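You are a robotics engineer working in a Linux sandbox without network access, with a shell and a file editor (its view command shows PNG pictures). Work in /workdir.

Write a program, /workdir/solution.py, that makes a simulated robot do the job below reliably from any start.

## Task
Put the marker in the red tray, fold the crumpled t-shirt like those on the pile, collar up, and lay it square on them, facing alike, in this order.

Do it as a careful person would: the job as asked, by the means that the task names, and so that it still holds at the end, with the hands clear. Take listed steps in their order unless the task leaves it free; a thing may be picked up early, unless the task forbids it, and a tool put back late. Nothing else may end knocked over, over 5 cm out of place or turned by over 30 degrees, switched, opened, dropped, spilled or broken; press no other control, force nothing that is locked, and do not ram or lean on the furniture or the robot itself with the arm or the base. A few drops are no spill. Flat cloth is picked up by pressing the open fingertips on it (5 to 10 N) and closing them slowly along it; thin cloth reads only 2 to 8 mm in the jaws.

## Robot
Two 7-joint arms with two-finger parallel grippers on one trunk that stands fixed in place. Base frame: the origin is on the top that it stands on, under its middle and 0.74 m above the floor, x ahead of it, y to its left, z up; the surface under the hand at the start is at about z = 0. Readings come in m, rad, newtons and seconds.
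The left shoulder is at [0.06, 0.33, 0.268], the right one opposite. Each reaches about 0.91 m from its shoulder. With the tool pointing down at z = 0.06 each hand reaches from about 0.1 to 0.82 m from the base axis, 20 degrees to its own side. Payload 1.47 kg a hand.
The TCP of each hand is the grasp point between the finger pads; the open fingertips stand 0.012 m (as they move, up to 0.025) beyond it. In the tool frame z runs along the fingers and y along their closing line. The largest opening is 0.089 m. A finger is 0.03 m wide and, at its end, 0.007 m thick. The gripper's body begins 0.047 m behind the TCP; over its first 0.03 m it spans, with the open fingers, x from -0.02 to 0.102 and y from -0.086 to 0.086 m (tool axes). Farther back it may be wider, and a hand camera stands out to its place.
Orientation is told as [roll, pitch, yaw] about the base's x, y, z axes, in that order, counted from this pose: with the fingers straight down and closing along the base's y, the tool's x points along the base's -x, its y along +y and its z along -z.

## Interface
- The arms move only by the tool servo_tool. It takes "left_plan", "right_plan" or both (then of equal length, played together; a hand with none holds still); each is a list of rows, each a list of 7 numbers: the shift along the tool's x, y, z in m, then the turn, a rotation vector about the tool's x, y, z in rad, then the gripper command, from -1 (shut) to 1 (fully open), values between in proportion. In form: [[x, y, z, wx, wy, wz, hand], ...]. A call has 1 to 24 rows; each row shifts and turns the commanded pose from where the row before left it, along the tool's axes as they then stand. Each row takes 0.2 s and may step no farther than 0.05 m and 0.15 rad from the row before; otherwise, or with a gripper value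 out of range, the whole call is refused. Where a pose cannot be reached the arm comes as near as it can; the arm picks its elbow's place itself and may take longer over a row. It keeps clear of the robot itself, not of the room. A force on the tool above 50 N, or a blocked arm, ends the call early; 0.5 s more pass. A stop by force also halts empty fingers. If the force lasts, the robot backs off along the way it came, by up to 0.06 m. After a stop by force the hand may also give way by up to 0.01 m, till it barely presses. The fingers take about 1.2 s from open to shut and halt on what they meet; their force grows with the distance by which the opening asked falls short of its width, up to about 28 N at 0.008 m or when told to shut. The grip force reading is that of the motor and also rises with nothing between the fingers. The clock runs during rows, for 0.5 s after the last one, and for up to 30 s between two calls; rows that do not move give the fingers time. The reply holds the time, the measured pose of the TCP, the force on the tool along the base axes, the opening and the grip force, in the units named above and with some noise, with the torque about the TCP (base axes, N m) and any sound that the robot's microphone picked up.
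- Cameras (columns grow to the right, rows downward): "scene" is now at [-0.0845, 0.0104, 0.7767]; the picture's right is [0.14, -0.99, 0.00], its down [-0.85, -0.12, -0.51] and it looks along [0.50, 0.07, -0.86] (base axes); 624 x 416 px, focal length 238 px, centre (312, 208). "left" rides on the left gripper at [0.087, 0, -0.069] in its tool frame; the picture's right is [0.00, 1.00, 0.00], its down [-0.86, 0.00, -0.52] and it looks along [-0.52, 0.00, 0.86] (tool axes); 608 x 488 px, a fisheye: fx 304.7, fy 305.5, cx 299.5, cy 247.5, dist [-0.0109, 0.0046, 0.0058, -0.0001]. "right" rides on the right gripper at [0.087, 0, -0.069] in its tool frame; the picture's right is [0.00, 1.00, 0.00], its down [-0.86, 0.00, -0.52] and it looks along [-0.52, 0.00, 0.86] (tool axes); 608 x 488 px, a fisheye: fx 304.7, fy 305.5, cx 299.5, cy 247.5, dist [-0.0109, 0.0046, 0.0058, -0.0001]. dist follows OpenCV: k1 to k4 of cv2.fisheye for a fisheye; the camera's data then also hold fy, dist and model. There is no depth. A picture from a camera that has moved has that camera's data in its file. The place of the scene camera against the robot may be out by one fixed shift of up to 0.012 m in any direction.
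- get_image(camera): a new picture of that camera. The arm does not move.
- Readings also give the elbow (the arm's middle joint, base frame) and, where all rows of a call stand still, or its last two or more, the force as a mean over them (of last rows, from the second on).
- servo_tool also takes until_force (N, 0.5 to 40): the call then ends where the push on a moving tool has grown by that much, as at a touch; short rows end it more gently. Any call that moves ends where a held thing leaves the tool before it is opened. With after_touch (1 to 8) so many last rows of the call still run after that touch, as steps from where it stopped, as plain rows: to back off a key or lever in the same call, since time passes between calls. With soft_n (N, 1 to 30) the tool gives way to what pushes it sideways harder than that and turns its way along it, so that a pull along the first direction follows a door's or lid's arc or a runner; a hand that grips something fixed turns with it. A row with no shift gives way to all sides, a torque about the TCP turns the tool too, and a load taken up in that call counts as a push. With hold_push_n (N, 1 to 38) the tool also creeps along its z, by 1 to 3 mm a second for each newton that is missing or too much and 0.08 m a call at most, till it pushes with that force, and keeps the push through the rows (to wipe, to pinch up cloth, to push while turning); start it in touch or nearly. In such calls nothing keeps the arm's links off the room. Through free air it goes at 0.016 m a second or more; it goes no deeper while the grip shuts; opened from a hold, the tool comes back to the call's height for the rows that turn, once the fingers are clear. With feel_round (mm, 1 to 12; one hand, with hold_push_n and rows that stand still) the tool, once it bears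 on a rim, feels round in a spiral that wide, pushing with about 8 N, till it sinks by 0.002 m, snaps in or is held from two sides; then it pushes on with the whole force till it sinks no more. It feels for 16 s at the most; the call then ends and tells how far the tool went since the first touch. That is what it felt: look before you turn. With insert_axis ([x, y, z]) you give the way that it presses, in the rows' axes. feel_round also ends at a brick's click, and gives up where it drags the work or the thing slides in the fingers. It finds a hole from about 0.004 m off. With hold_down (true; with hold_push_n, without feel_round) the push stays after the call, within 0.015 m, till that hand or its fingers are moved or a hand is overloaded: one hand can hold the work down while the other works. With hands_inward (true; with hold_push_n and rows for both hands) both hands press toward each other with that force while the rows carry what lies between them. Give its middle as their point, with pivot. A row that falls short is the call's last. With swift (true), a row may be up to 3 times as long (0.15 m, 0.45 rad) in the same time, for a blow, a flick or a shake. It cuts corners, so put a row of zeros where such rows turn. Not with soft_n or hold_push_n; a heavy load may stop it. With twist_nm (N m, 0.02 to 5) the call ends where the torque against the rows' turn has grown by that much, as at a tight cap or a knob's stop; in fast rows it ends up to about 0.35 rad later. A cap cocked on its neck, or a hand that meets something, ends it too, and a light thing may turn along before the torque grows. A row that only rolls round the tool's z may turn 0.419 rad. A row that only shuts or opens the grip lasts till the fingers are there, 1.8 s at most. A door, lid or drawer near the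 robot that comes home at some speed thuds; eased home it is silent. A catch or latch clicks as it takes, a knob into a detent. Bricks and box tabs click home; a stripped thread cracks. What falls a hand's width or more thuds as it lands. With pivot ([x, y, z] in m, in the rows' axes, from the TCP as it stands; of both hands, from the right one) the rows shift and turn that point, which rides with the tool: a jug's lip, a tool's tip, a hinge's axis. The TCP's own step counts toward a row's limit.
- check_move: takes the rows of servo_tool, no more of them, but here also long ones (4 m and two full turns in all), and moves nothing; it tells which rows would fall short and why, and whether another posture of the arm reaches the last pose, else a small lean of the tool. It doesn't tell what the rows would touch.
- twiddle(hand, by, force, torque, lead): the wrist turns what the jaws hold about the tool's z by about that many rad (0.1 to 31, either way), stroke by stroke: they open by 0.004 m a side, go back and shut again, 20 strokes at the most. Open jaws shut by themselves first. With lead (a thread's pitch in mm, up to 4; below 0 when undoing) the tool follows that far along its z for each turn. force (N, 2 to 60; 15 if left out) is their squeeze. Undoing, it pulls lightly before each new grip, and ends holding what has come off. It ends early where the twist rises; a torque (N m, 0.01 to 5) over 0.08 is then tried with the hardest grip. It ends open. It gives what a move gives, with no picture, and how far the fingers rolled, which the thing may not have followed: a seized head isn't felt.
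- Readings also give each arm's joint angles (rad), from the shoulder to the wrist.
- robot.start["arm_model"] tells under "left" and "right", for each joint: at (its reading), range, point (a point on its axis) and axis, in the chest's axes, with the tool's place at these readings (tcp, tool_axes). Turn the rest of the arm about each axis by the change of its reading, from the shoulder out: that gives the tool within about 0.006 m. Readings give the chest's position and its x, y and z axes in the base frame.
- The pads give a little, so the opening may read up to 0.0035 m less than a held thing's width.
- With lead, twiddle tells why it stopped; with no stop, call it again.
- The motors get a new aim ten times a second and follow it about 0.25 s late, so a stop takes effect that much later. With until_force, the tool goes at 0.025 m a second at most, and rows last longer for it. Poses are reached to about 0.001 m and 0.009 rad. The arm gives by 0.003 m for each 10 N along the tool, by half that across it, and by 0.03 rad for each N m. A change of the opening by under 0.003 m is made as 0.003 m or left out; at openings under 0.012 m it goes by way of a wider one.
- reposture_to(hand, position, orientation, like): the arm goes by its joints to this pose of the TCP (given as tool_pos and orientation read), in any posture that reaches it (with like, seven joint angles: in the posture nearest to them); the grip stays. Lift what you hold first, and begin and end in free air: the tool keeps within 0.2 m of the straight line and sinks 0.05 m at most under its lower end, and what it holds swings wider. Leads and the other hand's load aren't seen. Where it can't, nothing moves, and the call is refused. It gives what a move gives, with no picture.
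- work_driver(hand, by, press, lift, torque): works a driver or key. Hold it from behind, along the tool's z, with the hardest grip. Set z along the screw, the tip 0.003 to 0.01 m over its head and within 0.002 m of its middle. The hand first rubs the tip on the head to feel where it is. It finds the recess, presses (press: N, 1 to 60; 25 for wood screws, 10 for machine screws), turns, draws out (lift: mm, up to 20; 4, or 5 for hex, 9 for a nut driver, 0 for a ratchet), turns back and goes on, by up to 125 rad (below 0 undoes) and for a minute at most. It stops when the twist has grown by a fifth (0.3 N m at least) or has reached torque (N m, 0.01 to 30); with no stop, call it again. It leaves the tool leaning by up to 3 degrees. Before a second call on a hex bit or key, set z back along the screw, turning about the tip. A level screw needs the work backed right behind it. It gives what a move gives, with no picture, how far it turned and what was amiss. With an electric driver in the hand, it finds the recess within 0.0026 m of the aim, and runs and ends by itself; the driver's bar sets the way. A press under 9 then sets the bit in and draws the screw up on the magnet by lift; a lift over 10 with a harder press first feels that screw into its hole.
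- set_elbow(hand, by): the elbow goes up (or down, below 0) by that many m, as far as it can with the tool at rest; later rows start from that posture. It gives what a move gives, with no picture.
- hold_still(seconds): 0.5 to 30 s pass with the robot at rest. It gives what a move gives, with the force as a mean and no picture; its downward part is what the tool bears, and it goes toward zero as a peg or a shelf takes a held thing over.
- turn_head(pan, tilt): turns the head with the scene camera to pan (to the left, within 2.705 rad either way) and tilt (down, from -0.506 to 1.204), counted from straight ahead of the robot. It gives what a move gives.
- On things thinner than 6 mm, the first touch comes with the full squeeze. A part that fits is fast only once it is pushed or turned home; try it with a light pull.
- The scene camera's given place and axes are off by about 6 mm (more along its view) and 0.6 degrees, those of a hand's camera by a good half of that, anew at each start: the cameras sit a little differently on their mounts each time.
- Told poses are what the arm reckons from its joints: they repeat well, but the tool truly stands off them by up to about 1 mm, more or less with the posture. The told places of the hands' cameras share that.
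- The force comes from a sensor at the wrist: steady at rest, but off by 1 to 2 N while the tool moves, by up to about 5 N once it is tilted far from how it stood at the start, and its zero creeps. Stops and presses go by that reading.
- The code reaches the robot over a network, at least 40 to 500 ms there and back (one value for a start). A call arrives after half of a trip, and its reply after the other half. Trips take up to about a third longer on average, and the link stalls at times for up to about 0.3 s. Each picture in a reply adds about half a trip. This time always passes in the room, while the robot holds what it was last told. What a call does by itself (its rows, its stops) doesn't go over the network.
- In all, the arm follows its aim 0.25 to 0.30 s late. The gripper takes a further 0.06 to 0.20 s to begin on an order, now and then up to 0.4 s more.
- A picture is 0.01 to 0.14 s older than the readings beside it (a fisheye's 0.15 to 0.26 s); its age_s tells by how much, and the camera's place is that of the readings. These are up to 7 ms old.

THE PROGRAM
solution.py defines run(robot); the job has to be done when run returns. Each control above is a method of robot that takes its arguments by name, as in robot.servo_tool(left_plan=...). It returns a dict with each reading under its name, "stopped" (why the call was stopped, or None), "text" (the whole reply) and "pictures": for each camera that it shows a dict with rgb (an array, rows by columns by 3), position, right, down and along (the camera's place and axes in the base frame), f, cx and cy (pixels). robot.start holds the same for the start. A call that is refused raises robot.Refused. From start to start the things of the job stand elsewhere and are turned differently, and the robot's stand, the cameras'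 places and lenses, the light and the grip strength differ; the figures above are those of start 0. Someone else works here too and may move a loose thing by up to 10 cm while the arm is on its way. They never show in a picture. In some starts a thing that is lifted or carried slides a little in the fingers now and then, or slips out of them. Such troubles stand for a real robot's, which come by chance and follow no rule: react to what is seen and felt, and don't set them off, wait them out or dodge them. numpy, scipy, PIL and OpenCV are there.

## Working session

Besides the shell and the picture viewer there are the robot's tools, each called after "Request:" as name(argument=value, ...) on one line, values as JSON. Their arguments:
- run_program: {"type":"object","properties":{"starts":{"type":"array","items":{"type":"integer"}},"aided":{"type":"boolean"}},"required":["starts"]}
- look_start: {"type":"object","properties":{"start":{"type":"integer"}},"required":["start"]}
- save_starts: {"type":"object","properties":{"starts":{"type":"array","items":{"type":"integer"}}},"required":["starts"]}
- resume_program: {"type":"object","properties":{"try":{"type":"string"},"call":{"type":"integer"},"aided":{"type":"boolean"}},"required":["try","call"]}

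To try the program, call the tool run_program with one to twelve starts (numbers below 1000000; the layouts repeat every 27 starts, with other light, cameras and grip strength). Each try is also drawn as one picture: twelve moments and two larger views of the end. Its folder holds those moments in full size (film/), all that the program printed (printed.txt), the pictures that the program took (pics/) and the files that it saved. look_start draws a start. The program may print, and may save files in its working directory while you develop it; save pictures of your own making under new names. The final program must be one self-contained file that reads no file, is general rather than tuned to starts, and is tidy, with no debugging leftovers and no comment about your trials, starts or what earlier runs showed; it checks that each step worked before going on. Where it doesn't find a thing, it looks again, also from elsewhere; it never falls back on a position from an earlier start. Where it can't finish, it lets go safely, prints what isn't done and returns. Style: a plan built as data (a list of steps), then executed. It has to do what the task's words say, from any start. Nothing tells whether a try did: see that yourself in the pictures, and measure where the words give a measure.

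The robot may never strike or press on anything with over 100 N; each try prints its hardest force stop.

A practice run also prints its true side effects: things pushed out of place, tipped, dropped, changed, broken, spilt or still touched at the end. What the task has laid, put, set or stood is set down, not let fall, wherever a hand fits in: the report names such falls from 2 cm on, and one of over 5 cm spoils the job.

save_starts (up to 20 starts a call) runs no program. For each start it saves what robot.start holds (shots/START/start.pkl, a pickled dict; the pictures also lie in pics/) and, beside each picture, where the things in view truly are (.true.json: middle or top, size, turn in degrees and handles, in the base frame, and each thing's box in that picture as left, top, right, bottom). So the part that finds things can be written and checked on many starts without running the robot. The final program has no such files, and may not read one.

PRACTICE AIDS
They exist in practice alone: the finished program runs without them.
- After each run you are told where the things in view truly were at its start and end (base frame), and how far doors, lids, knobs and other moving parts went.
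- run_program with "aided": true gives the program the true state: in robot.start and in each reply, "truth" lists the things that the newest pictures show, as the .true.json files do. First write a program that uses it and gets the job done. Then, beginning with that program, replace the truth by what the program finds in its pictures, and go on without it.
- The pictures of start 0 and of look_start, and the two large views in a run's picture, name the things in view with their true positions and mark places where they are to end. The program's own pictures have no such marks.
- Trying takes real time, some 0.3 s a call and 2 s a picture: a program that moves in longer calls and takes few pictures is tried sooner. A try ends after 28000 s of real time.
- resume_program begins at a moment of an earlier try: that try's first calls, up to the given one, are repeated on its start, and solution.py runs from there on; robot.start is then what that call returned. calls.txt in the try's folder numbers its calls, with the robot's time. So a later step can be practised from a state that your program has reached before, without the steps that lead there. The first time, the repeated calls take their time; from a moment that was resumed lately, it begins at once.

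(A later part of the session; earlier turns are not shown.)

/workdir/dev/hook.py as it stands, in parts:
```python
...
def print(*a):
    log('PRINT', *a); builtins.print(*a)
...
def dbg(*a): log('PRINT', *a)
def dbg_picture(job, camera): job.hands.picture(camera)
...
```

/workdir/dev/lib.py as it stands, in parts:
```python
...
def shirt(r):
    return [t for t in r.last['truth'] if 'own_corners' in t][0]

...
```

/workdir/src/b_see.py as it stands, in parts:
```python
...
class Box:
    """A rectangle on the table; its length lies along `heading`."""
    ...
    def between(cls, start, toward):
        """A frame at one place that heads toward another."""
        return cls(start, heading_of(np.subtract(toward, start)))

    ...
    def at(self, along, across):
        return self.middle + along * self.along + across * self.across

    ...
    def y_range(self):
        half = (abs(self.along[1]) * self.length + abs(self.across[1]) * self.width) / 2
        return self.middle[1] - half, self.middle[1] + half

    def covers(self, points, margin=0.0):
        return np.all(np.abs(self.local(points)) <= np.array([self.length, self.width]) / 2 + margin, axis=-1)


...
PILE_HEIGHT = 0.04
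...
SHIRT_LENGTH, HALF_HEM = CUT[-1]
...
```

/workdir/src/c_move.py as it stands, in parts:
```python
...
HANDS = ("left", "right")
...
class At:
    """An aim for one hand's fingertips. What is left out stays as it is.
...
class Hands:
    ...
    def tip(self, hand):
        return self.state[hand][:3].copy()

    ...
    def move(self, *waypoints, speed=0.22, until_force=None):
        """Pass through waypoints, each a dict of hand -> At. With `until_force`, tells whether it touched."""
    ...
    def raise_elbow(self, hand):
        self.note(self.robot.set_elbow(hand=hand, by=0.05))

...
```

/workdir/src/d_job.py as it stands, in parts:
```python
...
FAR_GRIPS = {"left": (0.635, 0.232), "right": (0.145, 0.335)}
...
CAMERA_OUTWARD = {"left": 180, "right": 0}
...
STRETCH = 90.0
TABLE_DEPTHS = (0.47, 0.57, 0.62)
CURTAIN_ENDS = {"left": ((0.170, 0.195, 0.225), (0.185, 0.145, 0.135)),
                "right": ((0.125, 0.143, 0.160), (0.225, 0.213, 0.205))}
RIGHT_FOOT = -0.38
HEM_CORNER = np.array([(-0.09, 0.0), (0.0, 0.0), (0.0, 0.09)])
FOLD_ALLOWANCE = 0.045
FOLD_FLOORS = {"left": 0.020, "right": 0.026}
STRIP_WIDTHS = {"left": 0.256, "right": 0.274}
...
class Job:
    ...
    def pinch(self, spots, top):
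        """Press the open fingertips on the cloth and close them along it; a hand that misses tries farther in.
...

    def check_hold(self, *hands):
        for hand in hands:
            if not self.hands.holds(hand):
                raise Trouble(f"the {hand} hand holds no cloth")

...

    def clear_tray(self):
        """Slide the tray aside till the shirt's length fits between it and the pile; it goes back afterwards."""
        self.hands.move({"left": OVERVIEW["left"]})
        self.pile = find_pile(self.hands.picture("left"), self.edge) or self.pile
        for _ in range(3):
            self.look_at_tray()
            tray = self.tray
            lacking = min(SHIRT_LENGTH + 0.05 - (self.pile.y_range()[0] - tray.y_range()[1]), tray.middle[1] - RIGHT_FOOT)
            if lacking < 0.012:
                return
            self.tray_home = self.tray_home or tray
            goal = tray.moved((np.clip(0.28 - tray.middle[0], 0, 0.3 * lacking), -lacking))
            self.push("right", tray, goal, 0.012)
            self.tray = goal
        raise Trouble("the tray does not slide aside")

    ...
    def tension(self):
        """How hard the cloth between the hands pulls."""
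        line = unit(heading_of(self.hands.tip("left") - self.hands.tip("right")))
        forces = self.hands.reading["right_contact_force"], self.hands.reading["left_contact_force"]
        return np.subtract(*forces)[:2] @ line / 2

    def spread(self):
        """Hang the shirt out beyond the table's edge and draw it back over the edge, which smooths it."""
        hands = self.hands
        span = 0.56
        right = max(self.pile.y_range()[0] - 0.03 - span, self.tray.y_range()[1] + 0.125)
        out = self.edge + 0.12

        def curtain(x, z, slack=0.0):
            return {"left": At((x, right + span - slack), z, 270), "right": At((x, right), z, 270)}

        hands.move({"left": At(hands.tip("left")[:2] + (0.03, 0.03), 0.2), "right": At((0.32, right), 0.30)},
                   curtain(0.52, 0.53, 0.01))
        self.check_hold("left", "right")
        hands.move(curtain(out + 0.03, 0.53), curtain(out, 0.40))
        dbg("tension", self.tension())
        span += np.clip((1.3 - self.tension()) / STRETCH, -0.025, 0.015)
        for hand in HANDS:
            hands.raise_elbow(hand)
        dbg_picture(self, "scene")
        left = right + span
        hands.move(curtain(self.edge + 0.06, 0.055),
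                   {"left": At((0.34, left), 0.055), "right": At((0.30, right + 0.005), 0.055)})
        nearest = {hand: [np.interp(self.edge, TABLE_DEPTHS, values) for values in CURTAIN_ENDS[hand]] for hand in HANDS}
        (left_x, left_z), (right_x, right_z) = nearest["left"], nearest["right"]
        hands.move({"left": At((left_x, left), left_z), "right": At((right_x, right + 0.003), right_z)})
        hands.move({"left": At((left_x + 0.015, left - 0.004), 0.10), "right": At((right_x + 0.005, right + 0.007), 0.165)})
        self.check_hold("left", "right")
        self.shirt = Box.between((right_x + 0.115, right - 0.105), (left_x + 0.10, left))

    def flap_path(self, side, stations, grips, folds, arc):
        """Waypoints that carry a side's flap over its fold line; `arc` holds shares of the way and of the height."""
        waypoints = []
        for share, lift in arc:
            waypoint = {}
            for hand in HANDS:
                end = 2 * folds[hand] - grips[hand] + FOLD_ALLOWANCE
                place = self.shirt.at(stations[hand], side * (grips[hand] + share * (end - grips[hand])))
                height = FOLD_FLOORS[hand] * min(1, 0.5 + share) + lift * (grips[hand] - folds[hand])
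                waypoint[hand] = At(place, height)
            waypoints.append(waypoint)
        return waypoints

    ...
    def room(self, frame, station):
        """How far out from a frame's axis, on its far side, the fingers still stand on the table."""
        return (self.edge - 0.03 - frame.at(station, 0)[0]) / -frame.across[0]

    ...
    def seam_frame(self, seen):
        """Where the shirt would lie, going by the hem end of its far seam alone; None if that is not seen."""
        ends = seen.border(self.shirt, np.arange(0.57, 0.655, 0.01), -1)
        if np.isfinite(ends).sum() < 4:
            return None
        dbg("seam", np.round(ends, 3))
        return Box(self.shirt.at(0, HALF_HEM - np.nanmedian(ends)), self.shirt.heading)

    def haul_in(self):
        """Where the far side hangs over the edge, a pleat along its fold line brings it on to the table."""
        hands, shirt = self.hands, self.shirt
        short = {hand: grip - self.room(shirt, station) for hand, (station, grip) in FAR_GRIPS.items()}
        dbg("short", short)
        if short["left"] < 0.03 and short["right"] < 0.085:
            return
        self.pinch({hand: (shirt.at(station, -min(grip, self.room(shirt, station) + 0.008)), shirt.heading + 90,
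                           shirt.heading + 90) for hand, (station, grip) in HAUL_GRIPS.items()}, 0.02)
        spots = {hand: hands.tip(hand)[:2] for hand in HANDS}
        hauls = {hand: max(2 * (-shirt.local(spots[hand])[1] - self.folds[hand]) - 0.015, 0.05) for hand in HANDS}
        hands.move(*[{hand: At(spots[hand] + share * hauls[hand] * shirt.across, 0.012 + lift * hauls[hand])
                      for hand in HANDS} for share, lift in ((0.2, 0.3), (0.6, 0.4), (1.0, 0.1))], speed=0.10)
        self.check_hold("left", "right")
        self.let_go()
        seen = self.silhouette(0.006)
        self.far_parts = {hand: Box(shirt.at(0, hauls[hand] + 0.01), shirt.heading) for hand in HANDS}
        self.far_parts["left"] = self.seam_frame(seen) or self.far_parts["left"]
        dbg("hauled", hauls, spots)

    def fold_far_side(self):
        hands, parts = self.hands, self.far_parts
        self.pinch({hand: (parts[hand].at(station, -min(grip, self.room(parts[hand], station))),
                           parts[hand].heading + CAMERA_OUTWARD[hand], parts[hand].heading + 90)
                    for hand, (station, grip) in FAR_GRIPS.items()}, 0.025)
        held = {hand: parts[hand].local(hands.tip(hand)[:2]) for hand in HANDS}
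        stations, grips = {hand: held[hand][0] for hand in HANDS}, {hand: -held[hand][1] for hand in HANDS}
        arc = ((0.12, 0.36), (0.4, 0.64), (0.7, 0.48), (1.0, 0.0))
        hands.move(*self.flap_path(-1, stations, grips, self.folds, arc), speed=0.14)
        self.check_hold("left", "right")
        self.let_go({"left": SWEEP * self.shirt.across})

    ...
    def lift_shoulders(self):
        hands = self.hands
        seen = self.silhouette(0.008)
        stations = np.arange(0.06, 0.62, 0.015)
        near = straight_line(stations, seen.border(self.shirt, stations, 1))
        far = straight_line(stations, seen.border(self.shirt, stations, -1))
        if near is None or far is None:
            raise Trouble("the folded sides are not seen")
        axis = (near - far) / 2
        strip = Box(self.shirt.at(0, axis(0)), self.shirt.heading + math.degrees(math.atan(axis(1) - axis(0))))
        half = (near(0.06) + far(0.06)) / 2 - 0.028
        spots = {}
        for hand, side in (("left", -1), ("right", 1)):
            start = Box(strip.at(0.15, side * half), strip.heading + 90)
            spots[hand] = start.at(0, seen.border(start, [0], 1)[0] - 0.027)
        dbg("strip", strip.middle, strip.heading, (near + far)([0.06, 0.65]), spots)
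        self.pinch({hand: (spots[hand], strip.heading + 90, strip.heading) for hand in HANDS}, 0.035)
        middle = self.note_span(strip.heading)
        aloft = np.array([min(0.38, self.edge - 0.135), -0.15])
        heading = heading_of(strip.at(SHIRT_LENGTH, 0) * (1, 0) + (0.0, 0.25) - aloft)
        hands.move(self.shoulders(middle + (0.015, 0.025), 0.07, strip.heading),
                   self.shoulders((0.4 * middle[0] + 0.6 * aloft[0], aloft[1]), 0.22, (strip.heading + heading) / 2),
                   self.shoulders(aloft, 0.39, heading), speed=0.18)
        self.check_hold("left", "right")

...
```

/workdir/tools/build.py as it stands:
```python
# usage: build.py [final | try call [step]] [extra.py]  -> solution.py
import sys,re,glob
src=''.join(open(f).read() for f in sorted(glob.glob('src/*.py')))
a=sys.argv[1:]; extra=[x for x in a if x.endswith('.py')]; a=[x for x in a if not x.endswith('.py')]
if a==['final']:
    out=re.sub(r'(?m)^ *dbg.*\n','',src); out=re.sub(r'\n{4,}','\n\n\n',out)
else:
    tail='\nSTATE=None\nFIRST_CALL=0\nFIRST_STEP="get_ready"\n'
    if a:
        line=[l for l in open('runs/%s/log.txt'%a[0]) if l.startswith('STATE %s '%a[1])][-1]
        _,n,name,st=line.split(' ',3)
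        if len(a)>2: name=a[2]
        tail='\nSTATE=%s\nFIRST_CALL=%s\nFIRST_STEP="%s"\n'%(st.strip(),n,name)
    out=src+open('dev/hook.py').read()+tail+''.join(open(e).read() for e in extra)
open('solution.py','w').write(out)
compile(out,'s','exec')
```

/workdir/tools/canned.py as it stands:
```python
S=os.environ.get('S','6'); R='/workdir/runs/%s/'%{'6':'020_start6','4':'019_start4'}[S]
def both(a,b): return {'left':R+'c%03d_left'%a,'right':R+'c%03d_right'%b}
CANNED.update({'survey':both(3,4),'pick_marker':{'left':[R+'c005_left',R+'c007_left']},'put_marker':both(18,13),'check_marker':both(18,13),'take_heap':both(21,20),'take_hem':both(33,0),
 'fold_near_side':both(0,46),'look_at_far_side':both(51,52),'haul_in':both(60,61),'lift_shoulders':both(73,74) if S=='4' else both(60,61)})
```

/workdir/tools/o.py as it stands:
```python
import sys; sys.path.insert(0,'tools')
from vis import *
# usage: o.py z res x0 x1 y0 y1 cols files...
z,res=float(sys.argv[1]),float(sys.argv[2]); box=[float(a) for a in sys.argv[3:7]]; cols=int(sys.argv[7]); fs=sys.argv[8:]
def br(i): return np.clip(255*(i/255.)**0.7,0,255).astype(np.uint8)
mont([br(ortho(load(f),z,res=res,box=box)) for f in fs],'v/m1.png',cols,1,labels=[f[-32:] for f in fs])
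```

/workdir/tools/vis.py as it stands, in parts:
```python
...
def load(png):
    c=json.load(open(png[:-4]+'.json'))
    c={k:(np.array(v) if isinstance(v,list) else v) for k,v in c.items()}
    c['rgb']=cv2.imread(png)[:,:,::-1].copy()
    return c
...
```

```bash
cd /workdir && python3 - <<'EOF'
p='src/d_job.py'; s=open(p).read()
def rep(a,b):
    global s
    assert s.count(a)==1,(s.count(a),a); s=s.replace(a,b)
rep('''CURTAIN_ENDS = {"left": ((0.170, 0.195, 0.225), (0.185, 0.145, 0.135)),
                "right": ((0.125, 0.143, 0.160), (0.225, 0.213, 0.205))}
''','''CURTAIN_ENDS = {"left": ((0.165, 0.200, 0.222), (0.200, 0.180, 0.173)),
                "right": ((0.125, 0.144, 0.157), (0.225, 0.212, 0.207))}
HEM_PLACES = (0.285, 0.301, 0.317)
NEAREST_COLLAR = -0.165
HEM_ON_PILE = 0.065
''')
rep('FOLD_FLOORS = {"left": 0.020, "right": 0.026}','FOLD_FLOORS = {"left": PILE_HEIGHT + 0.012, "right": 0.026}')
rep('''    def check_hold(self, *hands):''','''    def off_step(self, spots):
        """The first of some spots at which both fingers stand on the pile, or both beside it."""
        level = [spot for spot in spots if self.pile.covers(spot, 0.04) == self.pile.covers(spot, -0.035)]
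        return (level or spots)[0]

    def check_hold(self, *hands):''')
rep('''    def clear_tray(self):
        """Slide the tray aside till the shirt's length fits between it and the pile; it goes back afterwards."""
''','''    def collar_place(self):
        """The y of the spread shirt's collar: within the right hand's reach, with just the hem on the pile."""
        return max(self.pile.y_range()[0] + HEM_ON_PILE - SHIRT_LENGTH, NEAREST_COLLAR)

    def clear_tray(self):
        """Slide the tray aside if it stands where the shirt is to be spread; it goes back afterwards."""
''')
rep('''min(SHIRT_LENGTH + 0.05 - (self.pile.y_range()[0] - tray.y_range()[1]), tray.middle[1] - RIGHT_FOOT)
            if lacking < 0.012:''','''min(tray.y_range()[1] + 0.05 - self.collar_place(), tray.middle[1] - RIGHT_FOOT)
            if lacking < 0.015:''')
a=s.index('        span = 0.56\n'); b=s.index('    def flap_path')
s=s[:a]+'''        span = 0.56
        right = max(self.collar_place(), self.tray.y_range()[1] + 0.03) + 0.105
        out = self.edge + 0.12

        def curtain(x, z, aside=0.0, slack=0.0):
            return {"left": At((x, right - aside + span - slack), z, 270), "right": At((x, right - aside), z, 270)}

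        hands.move({"left": At(hands.tip("left")[:2] + (0.03, 0.08), 0.2), "right": At((0.32, right - 0.10), 0.30)},
                   curtain(0.52, 0.53, 0.10, 0.01))
        self.check_hold("left", "right")
        hands.move(curtain(out + 0.03, 0.53, 0.06), curtain(out, 0.40, 0.015))
        dbg("tension", self.tension())
        span += np.clip((1.3 - self.tension()) / STRETCH, -0.025, 0.015)
        for hand in HANDS:
            hands.raise_elbow(hand)
        dbg_picture(self, "scene")
        left = right + span
        hands.move({"left": At((self.edge + 0.06, left), 0.075), "right": At((self.edge + 0.06, right), 0.055)},
                   {"left": At((0.38, left), 0.075), "right": At((0.30, right + 0.005), 0.055)})
        (left_x, left_z), (right_x, right_z) = ([np.interp(self.edge, TABLE_DEPTHS, values)
                                                 for values in CURTAIN_ENDS[hand]] for hand in HANDS)
        hands.move({"left": At((left_x, left), left_z), "right": At((right_x, right + 0.003), right_z)})
        hands.move({"left": At((max(left_x, 0.205), left - 0.004), 0.135), "right": At((0.14, right + 0.007), 0.165)})
        self.check_hold("left", "right")
        self.shirt = Box.between((0.255, right - 0.105), (np.interp(self.edge, TABLE_DEPTHS, HEM_PLACES), left))

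'''+s[b:]
rep('np.arange(0.57, 0.655, 0.01), -1)','np.arange(0.55, 0.65, 0.01), -1)')
rep('''        self.pinch({hand: (parts[hand].at(station, -min(grip, self.room(parts[hand], station))),
                           parts[hand].heading + CAMERA_OUTWARD[hand], parts[hand].heading + 90)
                    for hand, (station, grip) in FAR_GRIPS.items()}, 0.025)
''','''        spots = {}
        for hand, (station, grip) in FAR_GRIPS.items():
            part = parts[hand]
            along_edge = [part.at(at, -min(grip, self.room(part, at))) for at in station - np.arange(0, 0.16, 0.01)]
            spots[hand] = self.off_step(along_edge), part.heading + CAMERA_OUTWARD[hand], part.heading + 90
        self.pinch(spots, 0.03)
''')
rep('''        aloft = np.array([min(0.38, self.edge - 0.135), -0.15])
''','''        aloft = np.array([min(0.38, self.edge - 0.135), max(-0.15, self.tray.y_range()[1] + 0.03)])
''')
open(p,'w').write(s)
EOF
for L in A B C D; do echo == $L; python3 tools/build.py /tmp/x.py; L=$L python3 tools/mock.py 2>&1 | cut -c1-200; done
```

```text
== A
MOCK survey {'left elbow': -0.104} (np.float64(0.443), 4, 0)
tray [ 0.39  -0.193]
tray [ 0.39   -0.2635]
MOCK shake_out {'right elbow': -0.097} (np.float64(0.241), 2, 3)
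MOCK shake_out {'right elbow': -0.099, 'left elbow': -0.085} (np.float64(0.222), 2, 3)
MOCK shake_out {'right elbow': -0.094} (np.float64(0.222), 2, 3)
MOCK shake_out {'left elbow': -0.124, 'right elbow': -0.094} (np.float64(0.192), 2, 3)
MOCK take_hem {'right elbow': -0.094} (np.float64(0.194), 2, 3)
MOCK take_hem {'right elbow': -0.094} (np.float64(0.252), 1, 3)
MOCK take_hem {'right elbow': -0.094} (np.float64(0.252), 1, 3)
MOCK spread {'right elbow': -0.098} (np.float64(0.278), 2, 3)
MOCK lift_shoulders {} (np.float64(0.034), 4, 5)
MOCK lift_shoulders {} (np.float64(0.033), 4, 5)
MOCK fold_in_half {} (np.float64(0.035), 4, 5)
MOCK fold_in_half {} (np.float64(0.034), 2, 3)
packet [0.3407 0.0461] -78.66325377030273
pile [0.283 0.589]
pile [0.3945 0.3949]
MOCK lay_packet {} (np.float64(0.039), 2, 3)
MOCK lay_packet {} (np.float64(0.025), 1, 4)
pile [0.3945 0.3949]
tray [ 0.39   -0.2635]
tray [ 0.39  -0.193]
pile [0.283 0.589]
Done: the marker is in the tray, and the shirt lies folded on the pile.
time 194.20000000000002
== B
MOCK survey {'left elbow': -0.104} (np.float64(0.443), 4, 0)
MOCK clear_tray {'left elbow': -0.103} (np.float64(0.145), 4, 0)
tray [ 0.245 -0.21 ]
tray [ 0.2655 -0.2785]
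MOCK take_heap {'left elbow': -0.089} (np.float64(0.282), 0, 3)
MOCK shake_out {'right elbow': -0.131} (np.float64(0.223), 1, 3)
MOCK shake_out {'right elbow': -0.137} (np.float64(0.221), 1, 3)
MOCK shake_out {'right elbow': -0.136} (np.float64(0.221), 1, 3)
MOCK shake_out {'left elbow': -0.123, 'right elbow': -0.136} (np.float64(0.192), 2, 3)
MOCK take_hem {'right elbow': -0.136} (np.float64(0.194), 2, 3)
MOCK take_hem {'right elbow': -0.136} (np.float64(0.219), 1, 3)
MOCK take_hem {'right elbow': -0.136} (np.float64(0.22), 1, 3)
MOCK spread {'right elbow': -0.137} (np.float64(0.247), 1, 3)
MOCK lift_shoulders {} (np.float64(0.035), 4, 5)
MOCK lift_shoulders {} (np.float64(0.033), 4, 5)
MOCK fold_in_half {} (np.float64(0.036), 4, 5)
MOCK fold_in_half {} (np.float64(0.023), 2, 3)
packet [0.3075 0.0487] -83.54935406372292
pile [0.184 0.589]
MOCK fetch_pile {'left elbow': -0.128} (np.float64(0.402), 1, 4)
MOCK fetch_pile {'left elbow': -0.1} (np.float64(0.42), 1, 4)
MOCK fetch_pile {'left elbow': -0.114} (np.float64(0.426), 0, 6)
MOCK fetch_pile {'left elbow': -0.139} (np.float64(0.426), 0, 6)
MOCK fetch_pile {'left elbow': -0.146} (np.float64(0.416), 1, 4)
pile [0.2847 0.589 ]
MOCK fetch_pile {'left elbow': -0.112} (np.float64(0.426), 0, 6)
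MOCK fetch_pile {'left elbow': -0.119} (np.float64(0.317), 3, 3)
pile [0.385  0.3884]
MOCK lift_packet {} (np.float64(0.04), 4, 5)
MOCK lay_packet {'left elbow': -0.093} (np.float64(0.06), 4, 5)
MOCK lay_packet {'left elbow': -0.087} (np.float64(0.056), 1, 6)
pile [0.385  0.3884]
tray [ 0.2655 -0.2785]
tray [ 0.245 -0.21 ]
MOCK return_pile {'left elbow': -0.091} (np.float64(0.512), 5, 4)
pile [0.2847 0.589 ]
pile [0.184 0.589]
Done: the marker is in the tray, and the shirt lies folded on the pile.
time 229.40000000000003
== C
MOCK survey {'left elbow': -0.104} (np.float64(0.443), 4, 0)
tray [ 0.455 -0.194]
tray [ 0.455  -0.2609]
MOCK shake_out {'left elbow': -0.087} (np.float64(0.232), 2, 3)
MOCK shake_out {'left elbow': -0.124} (np.float64(0.194), 3, 3)
MOCK lift_shoulders {'left elbow': -0.086} (np.float64(0.045), 4, 5)
MOCK lift_shoulders {} (np.float64(0.037), 4, 5)
MOCK fold_in_half {} (np.float64(0.04), 4, 5)
MOCK fold_in_half {} (np.float64(0.024), 2, 3)
packet [0.346  0.0686] -80.22168382894134
pile [0.334 0.639]
pile [0.3995 0.4146]
MOCK lay_packet {} (np.float64(0.044), 1, 4)
pile [0.3995 0.4146]
tray [ 0.455  -0.2609]
tray [ 0.455 -0.194]
pile [0.334 0.639]
Done: the marker is in the tray, and the shirt lies folded on the pile.
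time 193.2
== D
MOCK survey {'left elbow': -0.104} (np.float64(0.443), 4, 0)
tray [ 0.474 -0.277]
MOCK take_heap {'left elbow': -0.086} (np.float64(0.281), 3, 3)
MOCK shake_out {'left elbow': -0.087} (np.float64(0.229), 2, 3)
MOCK shake_out {'left elbow': -0.124} (np.float64(0.193), 3, 3)
MOCK lift_shoulders {} (np.float64(0.032), 4, 5)
MOCK lift_shoulders {} (np.float64(0.033), 4, 5)
MOCK fold_in_half {} (np.float64(0.036), 4, 5)
MOCK fold_in_half {} (np.float64(0.03), 2, 3)
packet [0.3478 0.0474] -80.73790851257627
pile [0.334 0.539]
MOCK fetch_pile {'left elbow': -0.087} (np.float64(0.32), 3, 3)
pile [0.3995 0.3925]
pile [0.3995 0.3925]
tray [ 0.474 -0.277]
MOCK return_pile {'left elbow': -0.086} (np.float64(0.529), 1, 1)
pile [0.334 0.539]
Done: the marker is in the tray, and the shirt lies folded on the pile.
time 170.8
```

```bash
cd /workdir && python3 - <<'EOF'
p='src/d_job.py'; s=open(p).read()
def rep(a,b):
    global s
    assert s.count(a)==1,(s.count(a),a); s=s.replace(a,b)
rep("self.pinch(spots, 0.03)","self.pinch(spots, 0.045)")
rep('''        hands.move(*[{hand: At(spots[hand] + share * hauls[hand] * shirt.across, 0.012 + lift * hauls[hand])
                      for hand in HANDS} for share, lift in ((0.2, 0.3), (0.6, 0.4), (1.0, 0.1))], speed=0.10)''',
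'''        hands.move(*[{hand: At(spots[hand] + share * hauls[hand] * shirt.across,
                               FOLD_FLOORS[hand] / 2 + lift * hauls[hand]) for hand in HANDS}
                     for share, lift in ((0.2, 0.3), (0.6, 0.4), (1.0, 0.1))], speed=0.10)''')
open(p,'w').write(s)
import json,glob
for n in range(27):
    fs=glob.glob('shots/%d/pics/*.true.json'%n)+glob.glob('shots/%d/*.true.json'%n)
    d={}
    for f in fs:
        j=json.load(open(f)); j=j if isinstance(j,list) else j.get('things',j)
        for t in j:
            d[t['name']]=t
    print(n,[(k[:8],[round(x,2) for x in (v.get('middle') or v.get('top') or [])[:2]],v.get('turn_deg',v.get('turn'))) for k,v in d.items() if 'tray' in k or k=='marker' or 'pile' in k and 0])
EOF
python3 tools/build.py
```

```text
0 [('marker', [], None), ('red tray', [], None)]
1 [('marker', [], None), ('red tray', [], None)]
2 [('marker', [], None), ('red tray', [], None)]
3 [('marker', [], None), ('red tray', [], None)]
4 [('marker', [], None), ('red tray', [], None)]
5 [('marker', [], None), ('red tray', [], None)]
6 [('marker', [], None), ('red tray', [], None)]
7 [('marker', [], None), ('red tray', [], None)]
8 [('marker', [], None), ('red tray', [], None)]
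9 [('marker', [], None), ('red tray', [], None)]
10 [('marker', [], None), ('red tray', [], None)]
11 [('marker', [], None), ('red tray', [], None)]
12 [('marker', [], None), ('red tray', [], None)]
13 [('marker', [], None), ('red tray', [], None)]
14 [('marker', [], None), ('red tray', [], None)]
15 [('marker', [], None), ('red tray', [], None)]
16 [('marker', [], None), ('red tray', [], None)]
17 [('marker', [], None), ('red tray', [], None)]
18 [('marker', [], None), ('red tray', [], None)]
19 [('marker', [], None), ('red tray', [], None)]
20 [('marker', [], None), ('red tray', [], None)]
21 [('marker', [], None), ('red tray', [], None)]
22 [('marker', [], None), ('red tray', [], None)]
23 [('marker', [], None), ('red tray', [], None)]
24 [('marker', [], None), ('red tray', [], None)]
25 [('marker', [], None), ('red tray', [], None)]
26 [('marker', [], None), ('red tray', [], None)]
```

```bash
cd /workdir && python3 - <<'EOF'
import json,glob
for n in range(27):
    fs=glob.glob('shots/%d/pics/*.true.json'%n)+glob.glob('shots/%d/*.true.json'%n)
    d={}
    for f in fs:
        j=json.load(open(f)); j=j if isinstance(j,list) else j.get('things',j)
        for t in j:
            d[t['name']]=t
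    if n==0: print(d['marker'])
    def P(v):
        for k,x in v.items():
            if isinstance(x,list) and len(x)==3: return [round(a,2) for a in x[:2]]
    print(n,[(k[:8],P(v),[round(x) for kk,x in v.items() if 'turn' in kk or 'yaw' in kk]) for k,v in d.items() if 'tray' in k or k=='marker'])
EOF
```

```text
{'name': 'marker', 'centre': [0.509, 0.446, 0.01], 'size': [0.13, 0.021, 0.019], 'yaw': 91.0, 'tilt': 0, 'foot_top_z': [0.0, 0.019], 'box': [298, 209, 390, 229]}
0 [('marker', [0.51, 0.45], [91]), ('red tray', [0.38, -0.2], [98])]
1 [('marker', [0.52, 0.51], [96]), ('red tray', [0.33, -0.27], [100])]
2 [('marker', [0.51, 0.5], [103]), ('red tray', [0.38, -0.22], [92])]
3 [('marker', [0.53, 0.41], [82]), ('red tray', [0.3, -0.26], [89])]
4 [('marker', [0.41, 0.45], [76]), ('red tray', [0.24, -0.21], [81])]
5 [('marker', [0.42, 0.45], [79]), ('red tray', [0.27, -0.26], [104])]
6 [('marker', [0.56, 0.41], [68]), ('red tray', [0.36, -0.19], [94])]
7 [('marker', [0.55, 0.46], [94]), ('red tray', [0.46, -0.19], [125])]
8 [('marker', [0.56, 0.33], [90]), ('red tray', [0.47, -0.28], [89])]
9 [('marker', [0.52, 0.52], [107]), ('red tray', [0.36, -0.25], [74])]
10 [('marker', [0.41, 0.46], [79]), ('red tray', [0.31, -0.23], [85])]
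11 [('marker', [0.5, 0.44], [92]), ('red tray', [0.33, -0.27], [109])]
12 [('marker', [0.55, 0.51], [94]), ('red tray', [0.48, -0.21], [105])]
13 [('marker', [0.54, 0.41], [92]), ('red tray', [0.43, -0.21], [66])]
14 [('marker', [0.52, 0.47], [78]), ('red tray', [0.34, -0.26], [91])]
15 [('marker', [0.53, 0.47], [92]), ('red tray', [0.41, -0.21], [76])]
16 [('marker', [0.53, 0.44], [84]), ('red tray', [0.39, -0.19], [89])]
17 [('marker', [0.54, 0.4], [76]), ('red tray', [0.44, -0.21], [104])]
18 [('marker', [0.55, 0.4], [98]), ('red tray', [0.43, -0.22], [126])]
19 [('marker', [0.5, 0.44], [90]), ('red tray', [0.32, -0.26], [84])]
20 [('marker', [0.41, 0.47], [81]), ('red tray', [0.28, -0.21], [106])]
21 [('marker', [0.52, 0.53], [78]), ('red tray', [0.34, -0.23], [103])]
22 [('marker', [0.51, 0.39], [93]), ('red tray', [0.41, -0.2], [93])]
23 [('marker', [0.59, 0.33], [90]), ('red tray', [0.43, -0.3], [82])]
24 [('marker', [0.52, 0.44], [86]), ('red tray', [0.33, -0.27], [93])]
25 [('marker', [0.51, 0.49], [93]), ('red tray', [0.31, -0.25], [103])]
26 [('marker', [0.58, 0.47], [94]), ('red tray', [0.37, -0.18], [74])]
```

Request:
run_program(starts=[42,31], aided=true)

```text
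start 42: the program ran to its end; ended at 284 s after 140 calls; force stops 0; side effects: none; picture: runs/025_start42/film.png
truly, at the start (base frame, m): marker middle [0.528, 0.467, 0.01], turned 92.0 degrees; red tray top [0.408, -0.206, 0.004], turned 76.0 degrees; blue work t-shirt middle [0.352, 0.154, 0.02], its own corners (two of the hem, then the upper outer ends) [[0.428, -0.099, 0.01], [0.367, 0.095, 0.001], [0.333, 0.195, 0.02], [0.362, -0.111, 0.006]], the middle of its top edge [0.324, 0.108, 0.002], 25% lying open; red tray middle [0.408, -0.206, 0.013], turned 76.0 degrees
truly, at the end (base frame, m): marker middle [0.411, -0.213, 0.014], turned 166.0 degrees; red tray top [0.407, -0.207, 0.004], turned 77.0 degrees; blue work t-shirt middle [0.275, 0.592, 0.048], its own corners (two of the hem, then the upper outer ends) [[0.126, 0.545, 0.041], [0.137, 0.628, 0.049], [0.189, 0.686, 0.048], [0.185, 0.501, 0.057]], the middle of its top edge [0.105, 0.592, 0.041], 32% lying open; red tray middle [0.407, -0.207, 0.013], turned 77.0 degrees; folded blue t-shirt middle [0.27, 0.605, 0.029], turned 92.0 degrees; folded blue t-shirt middle [0.268, 0.6, 0.01], turned 89.0 degrees
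Done: the marker is in the tray, and the shirt lies folded on the pile.

start 31: the program ran to its end; ended at 338 s after 149 calls; force stops 0; side effects: none; picture: runs/025_start31/film.png
truly, at the start (base frame, m): marker middle [0.407, 0.455, 0.01], turned 76.0 degrees; red tray top [0.245, -0.21, 0.004], turned 81.0 degrees; blue work t-shirt middle [0.252, 0.154, 0.02], its own corners (two of the hem, then the upper outer ends) [[0.328, -0.099, 0.01], [0.267, 0.095, 0.001], [0.233, 0.195, 0.02], [0.262, -0.111, 0.006]], the middle of its top edge [0.224, 0.108, 0.002], 25% lying open; folded blue t-shirt middle [0.176, 0.589, 0.029], turned 91.0 degrees; folded blue t-shirt middle [0.171, 0.583, 0.01], turned 89.0 degrees; red tray middle [0.245, -0.21, 0.013], turned 81.0 degrees
truly, at the end (base frame, m): marker middle [0.242, -0.21, 0.014], turned 171.0 degrees; red tray top [0.247, -0.209, 0.004], turned 82.0 degrees; blue work t-shirt middle [0.199, 0.584, 0.053], its own corners (two of the hem, then the upper outer ends) [[0.07, 0.574, 0.045], [0.074, 0.621, 0.055], [0.11, 0.63, 0.065], [0.122, 0.505, 0.063]], the middle of its top edge [0.028, 0.604, 0.041], 28% lying open; red tray middle [0.247, -0.209, 0.013], turned 82.0 degrees; folded blue t-shirt middle [0.179, 0.579, 0.029], turned 88.0 degrees
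Done: the marker is in the tray, and the shirt lies folded on the pile.
```

```bash
cd /workdir; for r in 025_start42 025_start31; do echo == $r; grep -E "PRINT|SHORT" runs/$r/log.txt | grep -v ease | cut -c1-260; grep -E "^STATE|pic" runs/$r/log.txt | awk '{printf "%s ", ($1=="STATE")? "| " $2 ":" $3 : $3}'; echo; done
```

```text
== 025_start42
PRINT marker [0.5284 0.4731] 270.7815364036256 False
PRINT tray [ 0.4084 -0.2081] 166.45205688476562 0.20052559608457532 0.1101016797068195
PRINT tray [ 0.4066 -0.2878] 167.00537872314453 0.20102441137511629 0.11003127178770852
PRINT heap [ 0.3172 -0.0424] 31.130102354155966 [0.3459 0.3894] 98.08943953273422
PRINT hem corner [0.5046 0.0711] -33.054541972363 [0.5132 0.0651] 11.445458027637393 1.0
PRINT tension 0.9
PRINT near side [ 0.2646 -0.1559] 86.78677400222391 1.0
PRINT seam [0.25  0.252 0.251 0.251 0.25  0.25  0.249 0.249 0.248 0.245]
PRINT far side [ 0.2715 -0.1599] 86.71161435183262 1.0 [0.1383 0.1361]
PRINT short {'left': np.float64(-0.0033437236637580137), 'right': np.float64(0.07150271041883882)}
PRINT strip [ 0.2862 -0.1608] 86.76303362733503 [0.2743 0.2793] {'left': array([ 0.3983, -0.113 ]), 'right': array([ 0.18  , -0.1067])}
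PRINT hem [0.3283 0.1966] 98.8653555117862 1.0
PRINT ends [0.157 0.161 0.171 0.187 0.185 0.181 0.177 0.175 0.173 0.173 0.173 0.173 0.173 0.175 0.174 0.168 0.16  0.152 0.15  0.152 0.158 0.162 0.166] [0.168 0.17  0.17  0.17  0.173 0.173 0.173 0.173 0.174 0.174 0.175 0.175 0.175 0.175 0.177 0.177 0.177 0.175 
PRINT packet [0.3463 0.0715] -78.68061281368671 0.3532 0.28190476190476194
PRINT print [0.355  0.0118] -78.6036653959622 0.16960082809165153 [-0.0602  0.0032]
PRINT pile [0.2804 0.5931] 1.6365771293640137 0.3450338270599281 0.27760100259135856
PRINT pile [0.3123 0.599 ] 1.6683374643325806 0.34483644198948166 0.2774745621378564
PRINT pile [0.391 0.421] 0.0 0.3460000000000003 0.27800000000000025
PRINT pile [0.383 0.411] 0.0 0.3540000000000003 0.3260000000000003
PRINT laid [-0.0017  0.0033] 1.5690450788582098 stack [-0.008 -0.01 ] 0.008000000000000007 0.04800000000000004
PRINT tray [ 0.407  -0.2878] 166.80938720703125 0.20065622258382698 0.11010991577925508
PRINT tray [ 0.408  -0.2091] 167.00537872314453 0.20072461375716533 0.11018115685320211
PRINT pile [0.306 0.597] 0.0 0.3480000000000003 0.3340000000000003
PRINT pile [0.269 0.589] 0.0 0.3500000000000003 0.3340000000000003
PRINT Done: the marker is in the tray, and the shirt lies folded on the pile.
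| 0:get_ready | 2:survey c003_left c004_right | 4:pick_marker c006_left c008_left c009_left | 13:put_marker c015_right | 18:check_marker c020_left | 20:clear_tray c022_left c024_right c030_right | 30:take_heap c032_right c033_left | 37:shake_out c039_scene c041_scene | 44:take_hem c045_left c046_scene | 49:spread c054_scene | 57:fold_near_side c058_right c060_right | 63:look_at_far_side c064_left c065_right | 65:haul_in | 65:fold_far_side | 72:lift_shoulders c073_left c074_right | 79:fold_in_half c080_scene c081_left c082_right c084_scene | 86:measure_packet c087_left c088_right | 88:fetch_pile c090_left c096_left c102_left | 102:lift_packet c107_scene c109_scene | 109:lay_packet c111_scene c113_scene c115_scene | 118:check_stack c120_left | 120:return_tray c122_right c128_right | 128:return_pile c134_left c140_left 
== 025_start31
PRINT marker [0.4103 0.4547] 253.6797060162856 False
PRINT tray [ 0.2432 -0.2086] 171.17961883544922 0.21092401781187303 0.11122069142896082
PRINT tray [ 0.2577 -0.2723] 171.3843536376953 0.20996721682768119 0.11103576646090224
PRINT heap [ 0.211  -0.0382] 31.806792694435323 [0.2508 0.3925] 101.18436547362303
PRINT hem corner [0.3723 0.0957] -33.34992330235577 [0.381  0.0836] 7.268902461110289 1.0
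PRINT tension 1.0
PRINT near side [ 0.2434 -0.1438] 86.37245179034119 1.0
PRINT far side [ 0.2419 -0.1438] 86.24393129809654 1.0 [0.1453 0.1087]
PRINT short {'left': np.float64(0.07365516890137488), 'right': np.float64(0.14448674857283797)}
PRINT seam [0.178 0.177 0.179 0.18  0.181   nan 0.174 0.175 0.179   nan]
PRINT hauled {'left': 0.05, 'right': np.float64(0.1271773808622439)} {'left': array([0.4506, 0.4844]), 'right': array([ 0.4493, -0.0802])}
PRINT strip [ 0.2304 -0.143 ] 82.87190868666936 [0.2703 0.237 ] {'left': array([ 0.343 , -0.1067]), 'right': array([ 0.1299, -0.0831])}
PRINT hem [0.3065 0.199 ] 99.57555627194996 0.8875
PRINT ends [0.186 0.197 0.206 0.199 0.195 0.191 0.189 0.187 0.186 0.186 0.185 0.187 0.189 0.19  0.194 0.203 0.2   0.193 0.189 0.187 0.183 0.181 0.178] [0.153 0.155 0.156 0.159 0.159 0.161 0.162 0.165 0.165 0.167 0.168 0.168 0.169 0.167 0.168 0.166 0.165 0.165 
PRINT packet [0.3132 0.0865] -80.99738242573353 0.3638 0.27749999999999997
PRINT print [0.3307 0.0265] -80.36820877745328 0.16846524028338608 [-0.0621 -0.0072]
PRINT pile [0.19  0.595] 0.0 0.3360000000000003 0.27000000000000024
PRINT pile [0.3172 0.5954] 1.1457629203796387 0.3395639339530411 0.27190562458849593
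PRINT pile [0.3829 0.4351] 1.1233028173446655 0.3394930969823316 0.2715948542836406
PRINT pile [0.3912 0.4464] 4.085616588592529 0.3440096837401521 0.2884080582725241
PRINT laid [0.004  0.0103] -0.2292202943128956 stack [0.0086 0.0111] 0.004516586757820518 0.016813203988883474
PRINT tray [ 0.2575 -0.2721] 171.3474578857422 0.20971613924366958 0.11106915919331062
PRINT tray [ 0.2457 -0.2081] 171.8698959350586 0.21100066392868505 0.11115720602469233
PRINT pile [0.315  0.6179] 3.742987871170044 0.3446923296618405 0.2880011793931467
PRINT pile [0.195 0.595] 0.0 0.3380000000000003 0.28600000000000025
PRINT Done: the marker is in the tray, and the shirt lies folded on the pile.
| 0:get_ready | 2:survey c003_left c004_right | 4:pick_marker c006_left c008_left c009_left | 13:put_marker c015_right | 18:check_marker c020_left | 20:clear_tray c022_left c024_right c030_right | 30:take_heap c032_right c033_left | 37:shake_out c039_scene c041_scene | 44:take_hem c045_left c046_scene | 49:spread c054_scene | 57:fold_near_side c058_right c060_right | 62:look_at_far_side c063_left c064_right | 64:haul_in c073_left c074_right | 74:fold_far_side | 81:lift_shoulders c082_left c083_right | 88:fold_in_half c089_scene c090_left c091_right c093_scene | 95:measure_packet c096_left c097_right | 97:fetch_pile c099_left c105_left c111_left | 111:lift_packet c116_scene c118_scene | 118:lay_packet c120_scene c122_scene c124_scene | 127:check_stack c129_left | 129:return_tray c131_right c137_right | 137:return_pile c143_left c149_left 
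```

View /workdir/runs/025_start42/film.png

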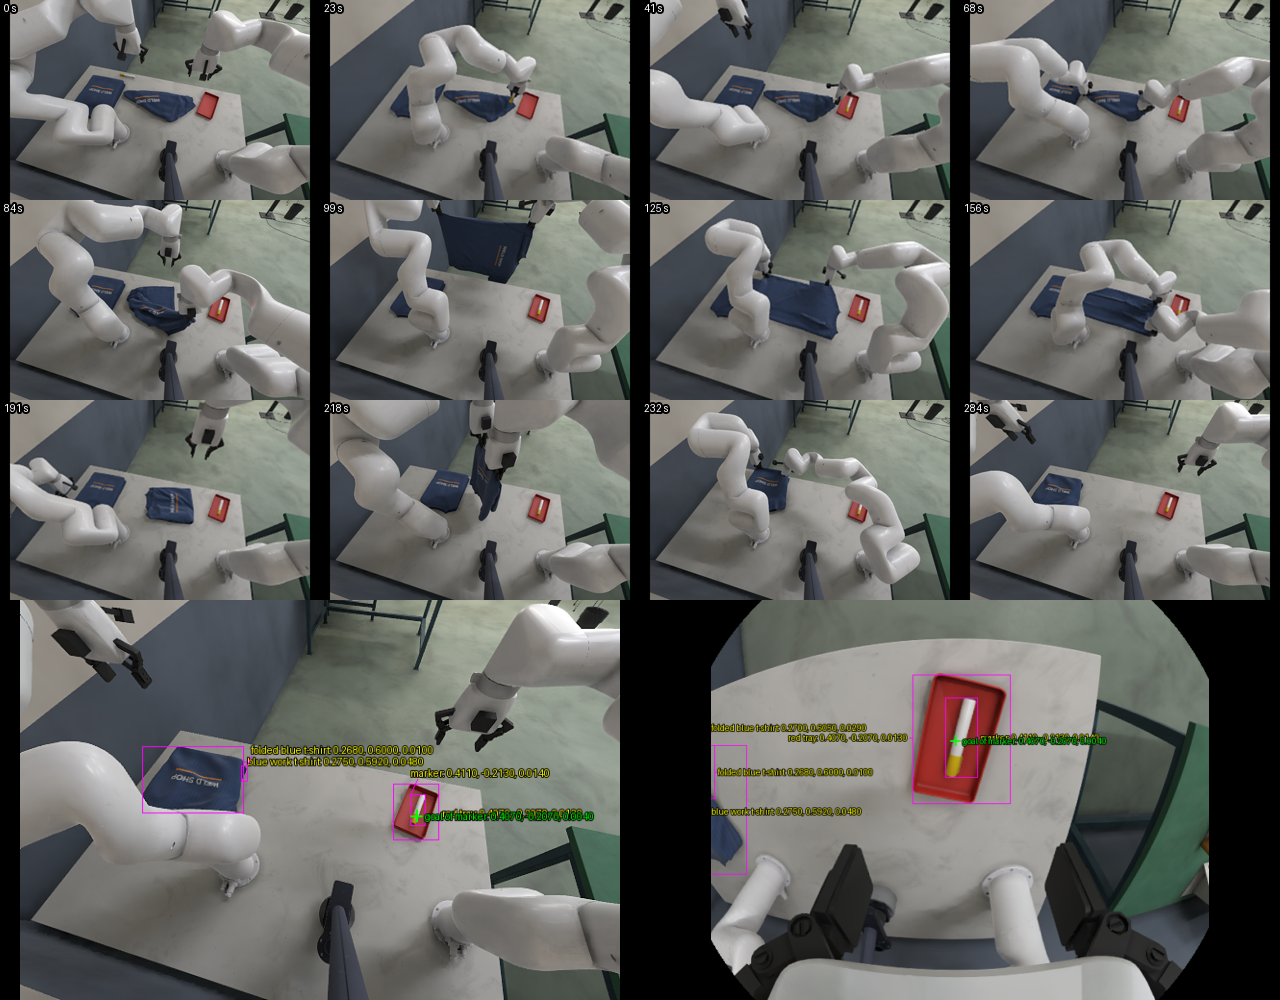

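```bash
cd /workdir && A=runs/025_start42; B=runs/025_start31; python3 tools/o.py 0.012 0.0012 0.08 0.60 -0.2 0.6 3 $A/c064_left.png $A/c073_left.png $A/c088_right.png $B/c073_left.png $B/c082_left.png $B/c097_right.png; cp v/m1.png v/m2.png; python3 tools/o.py 0.045 0.001 0.15 0.62 0.2 0.68 4 $A/c102_left.png $A/c120_left.png $B/c111_left.png $B/c129_left.png
```

```text
(no output)
```

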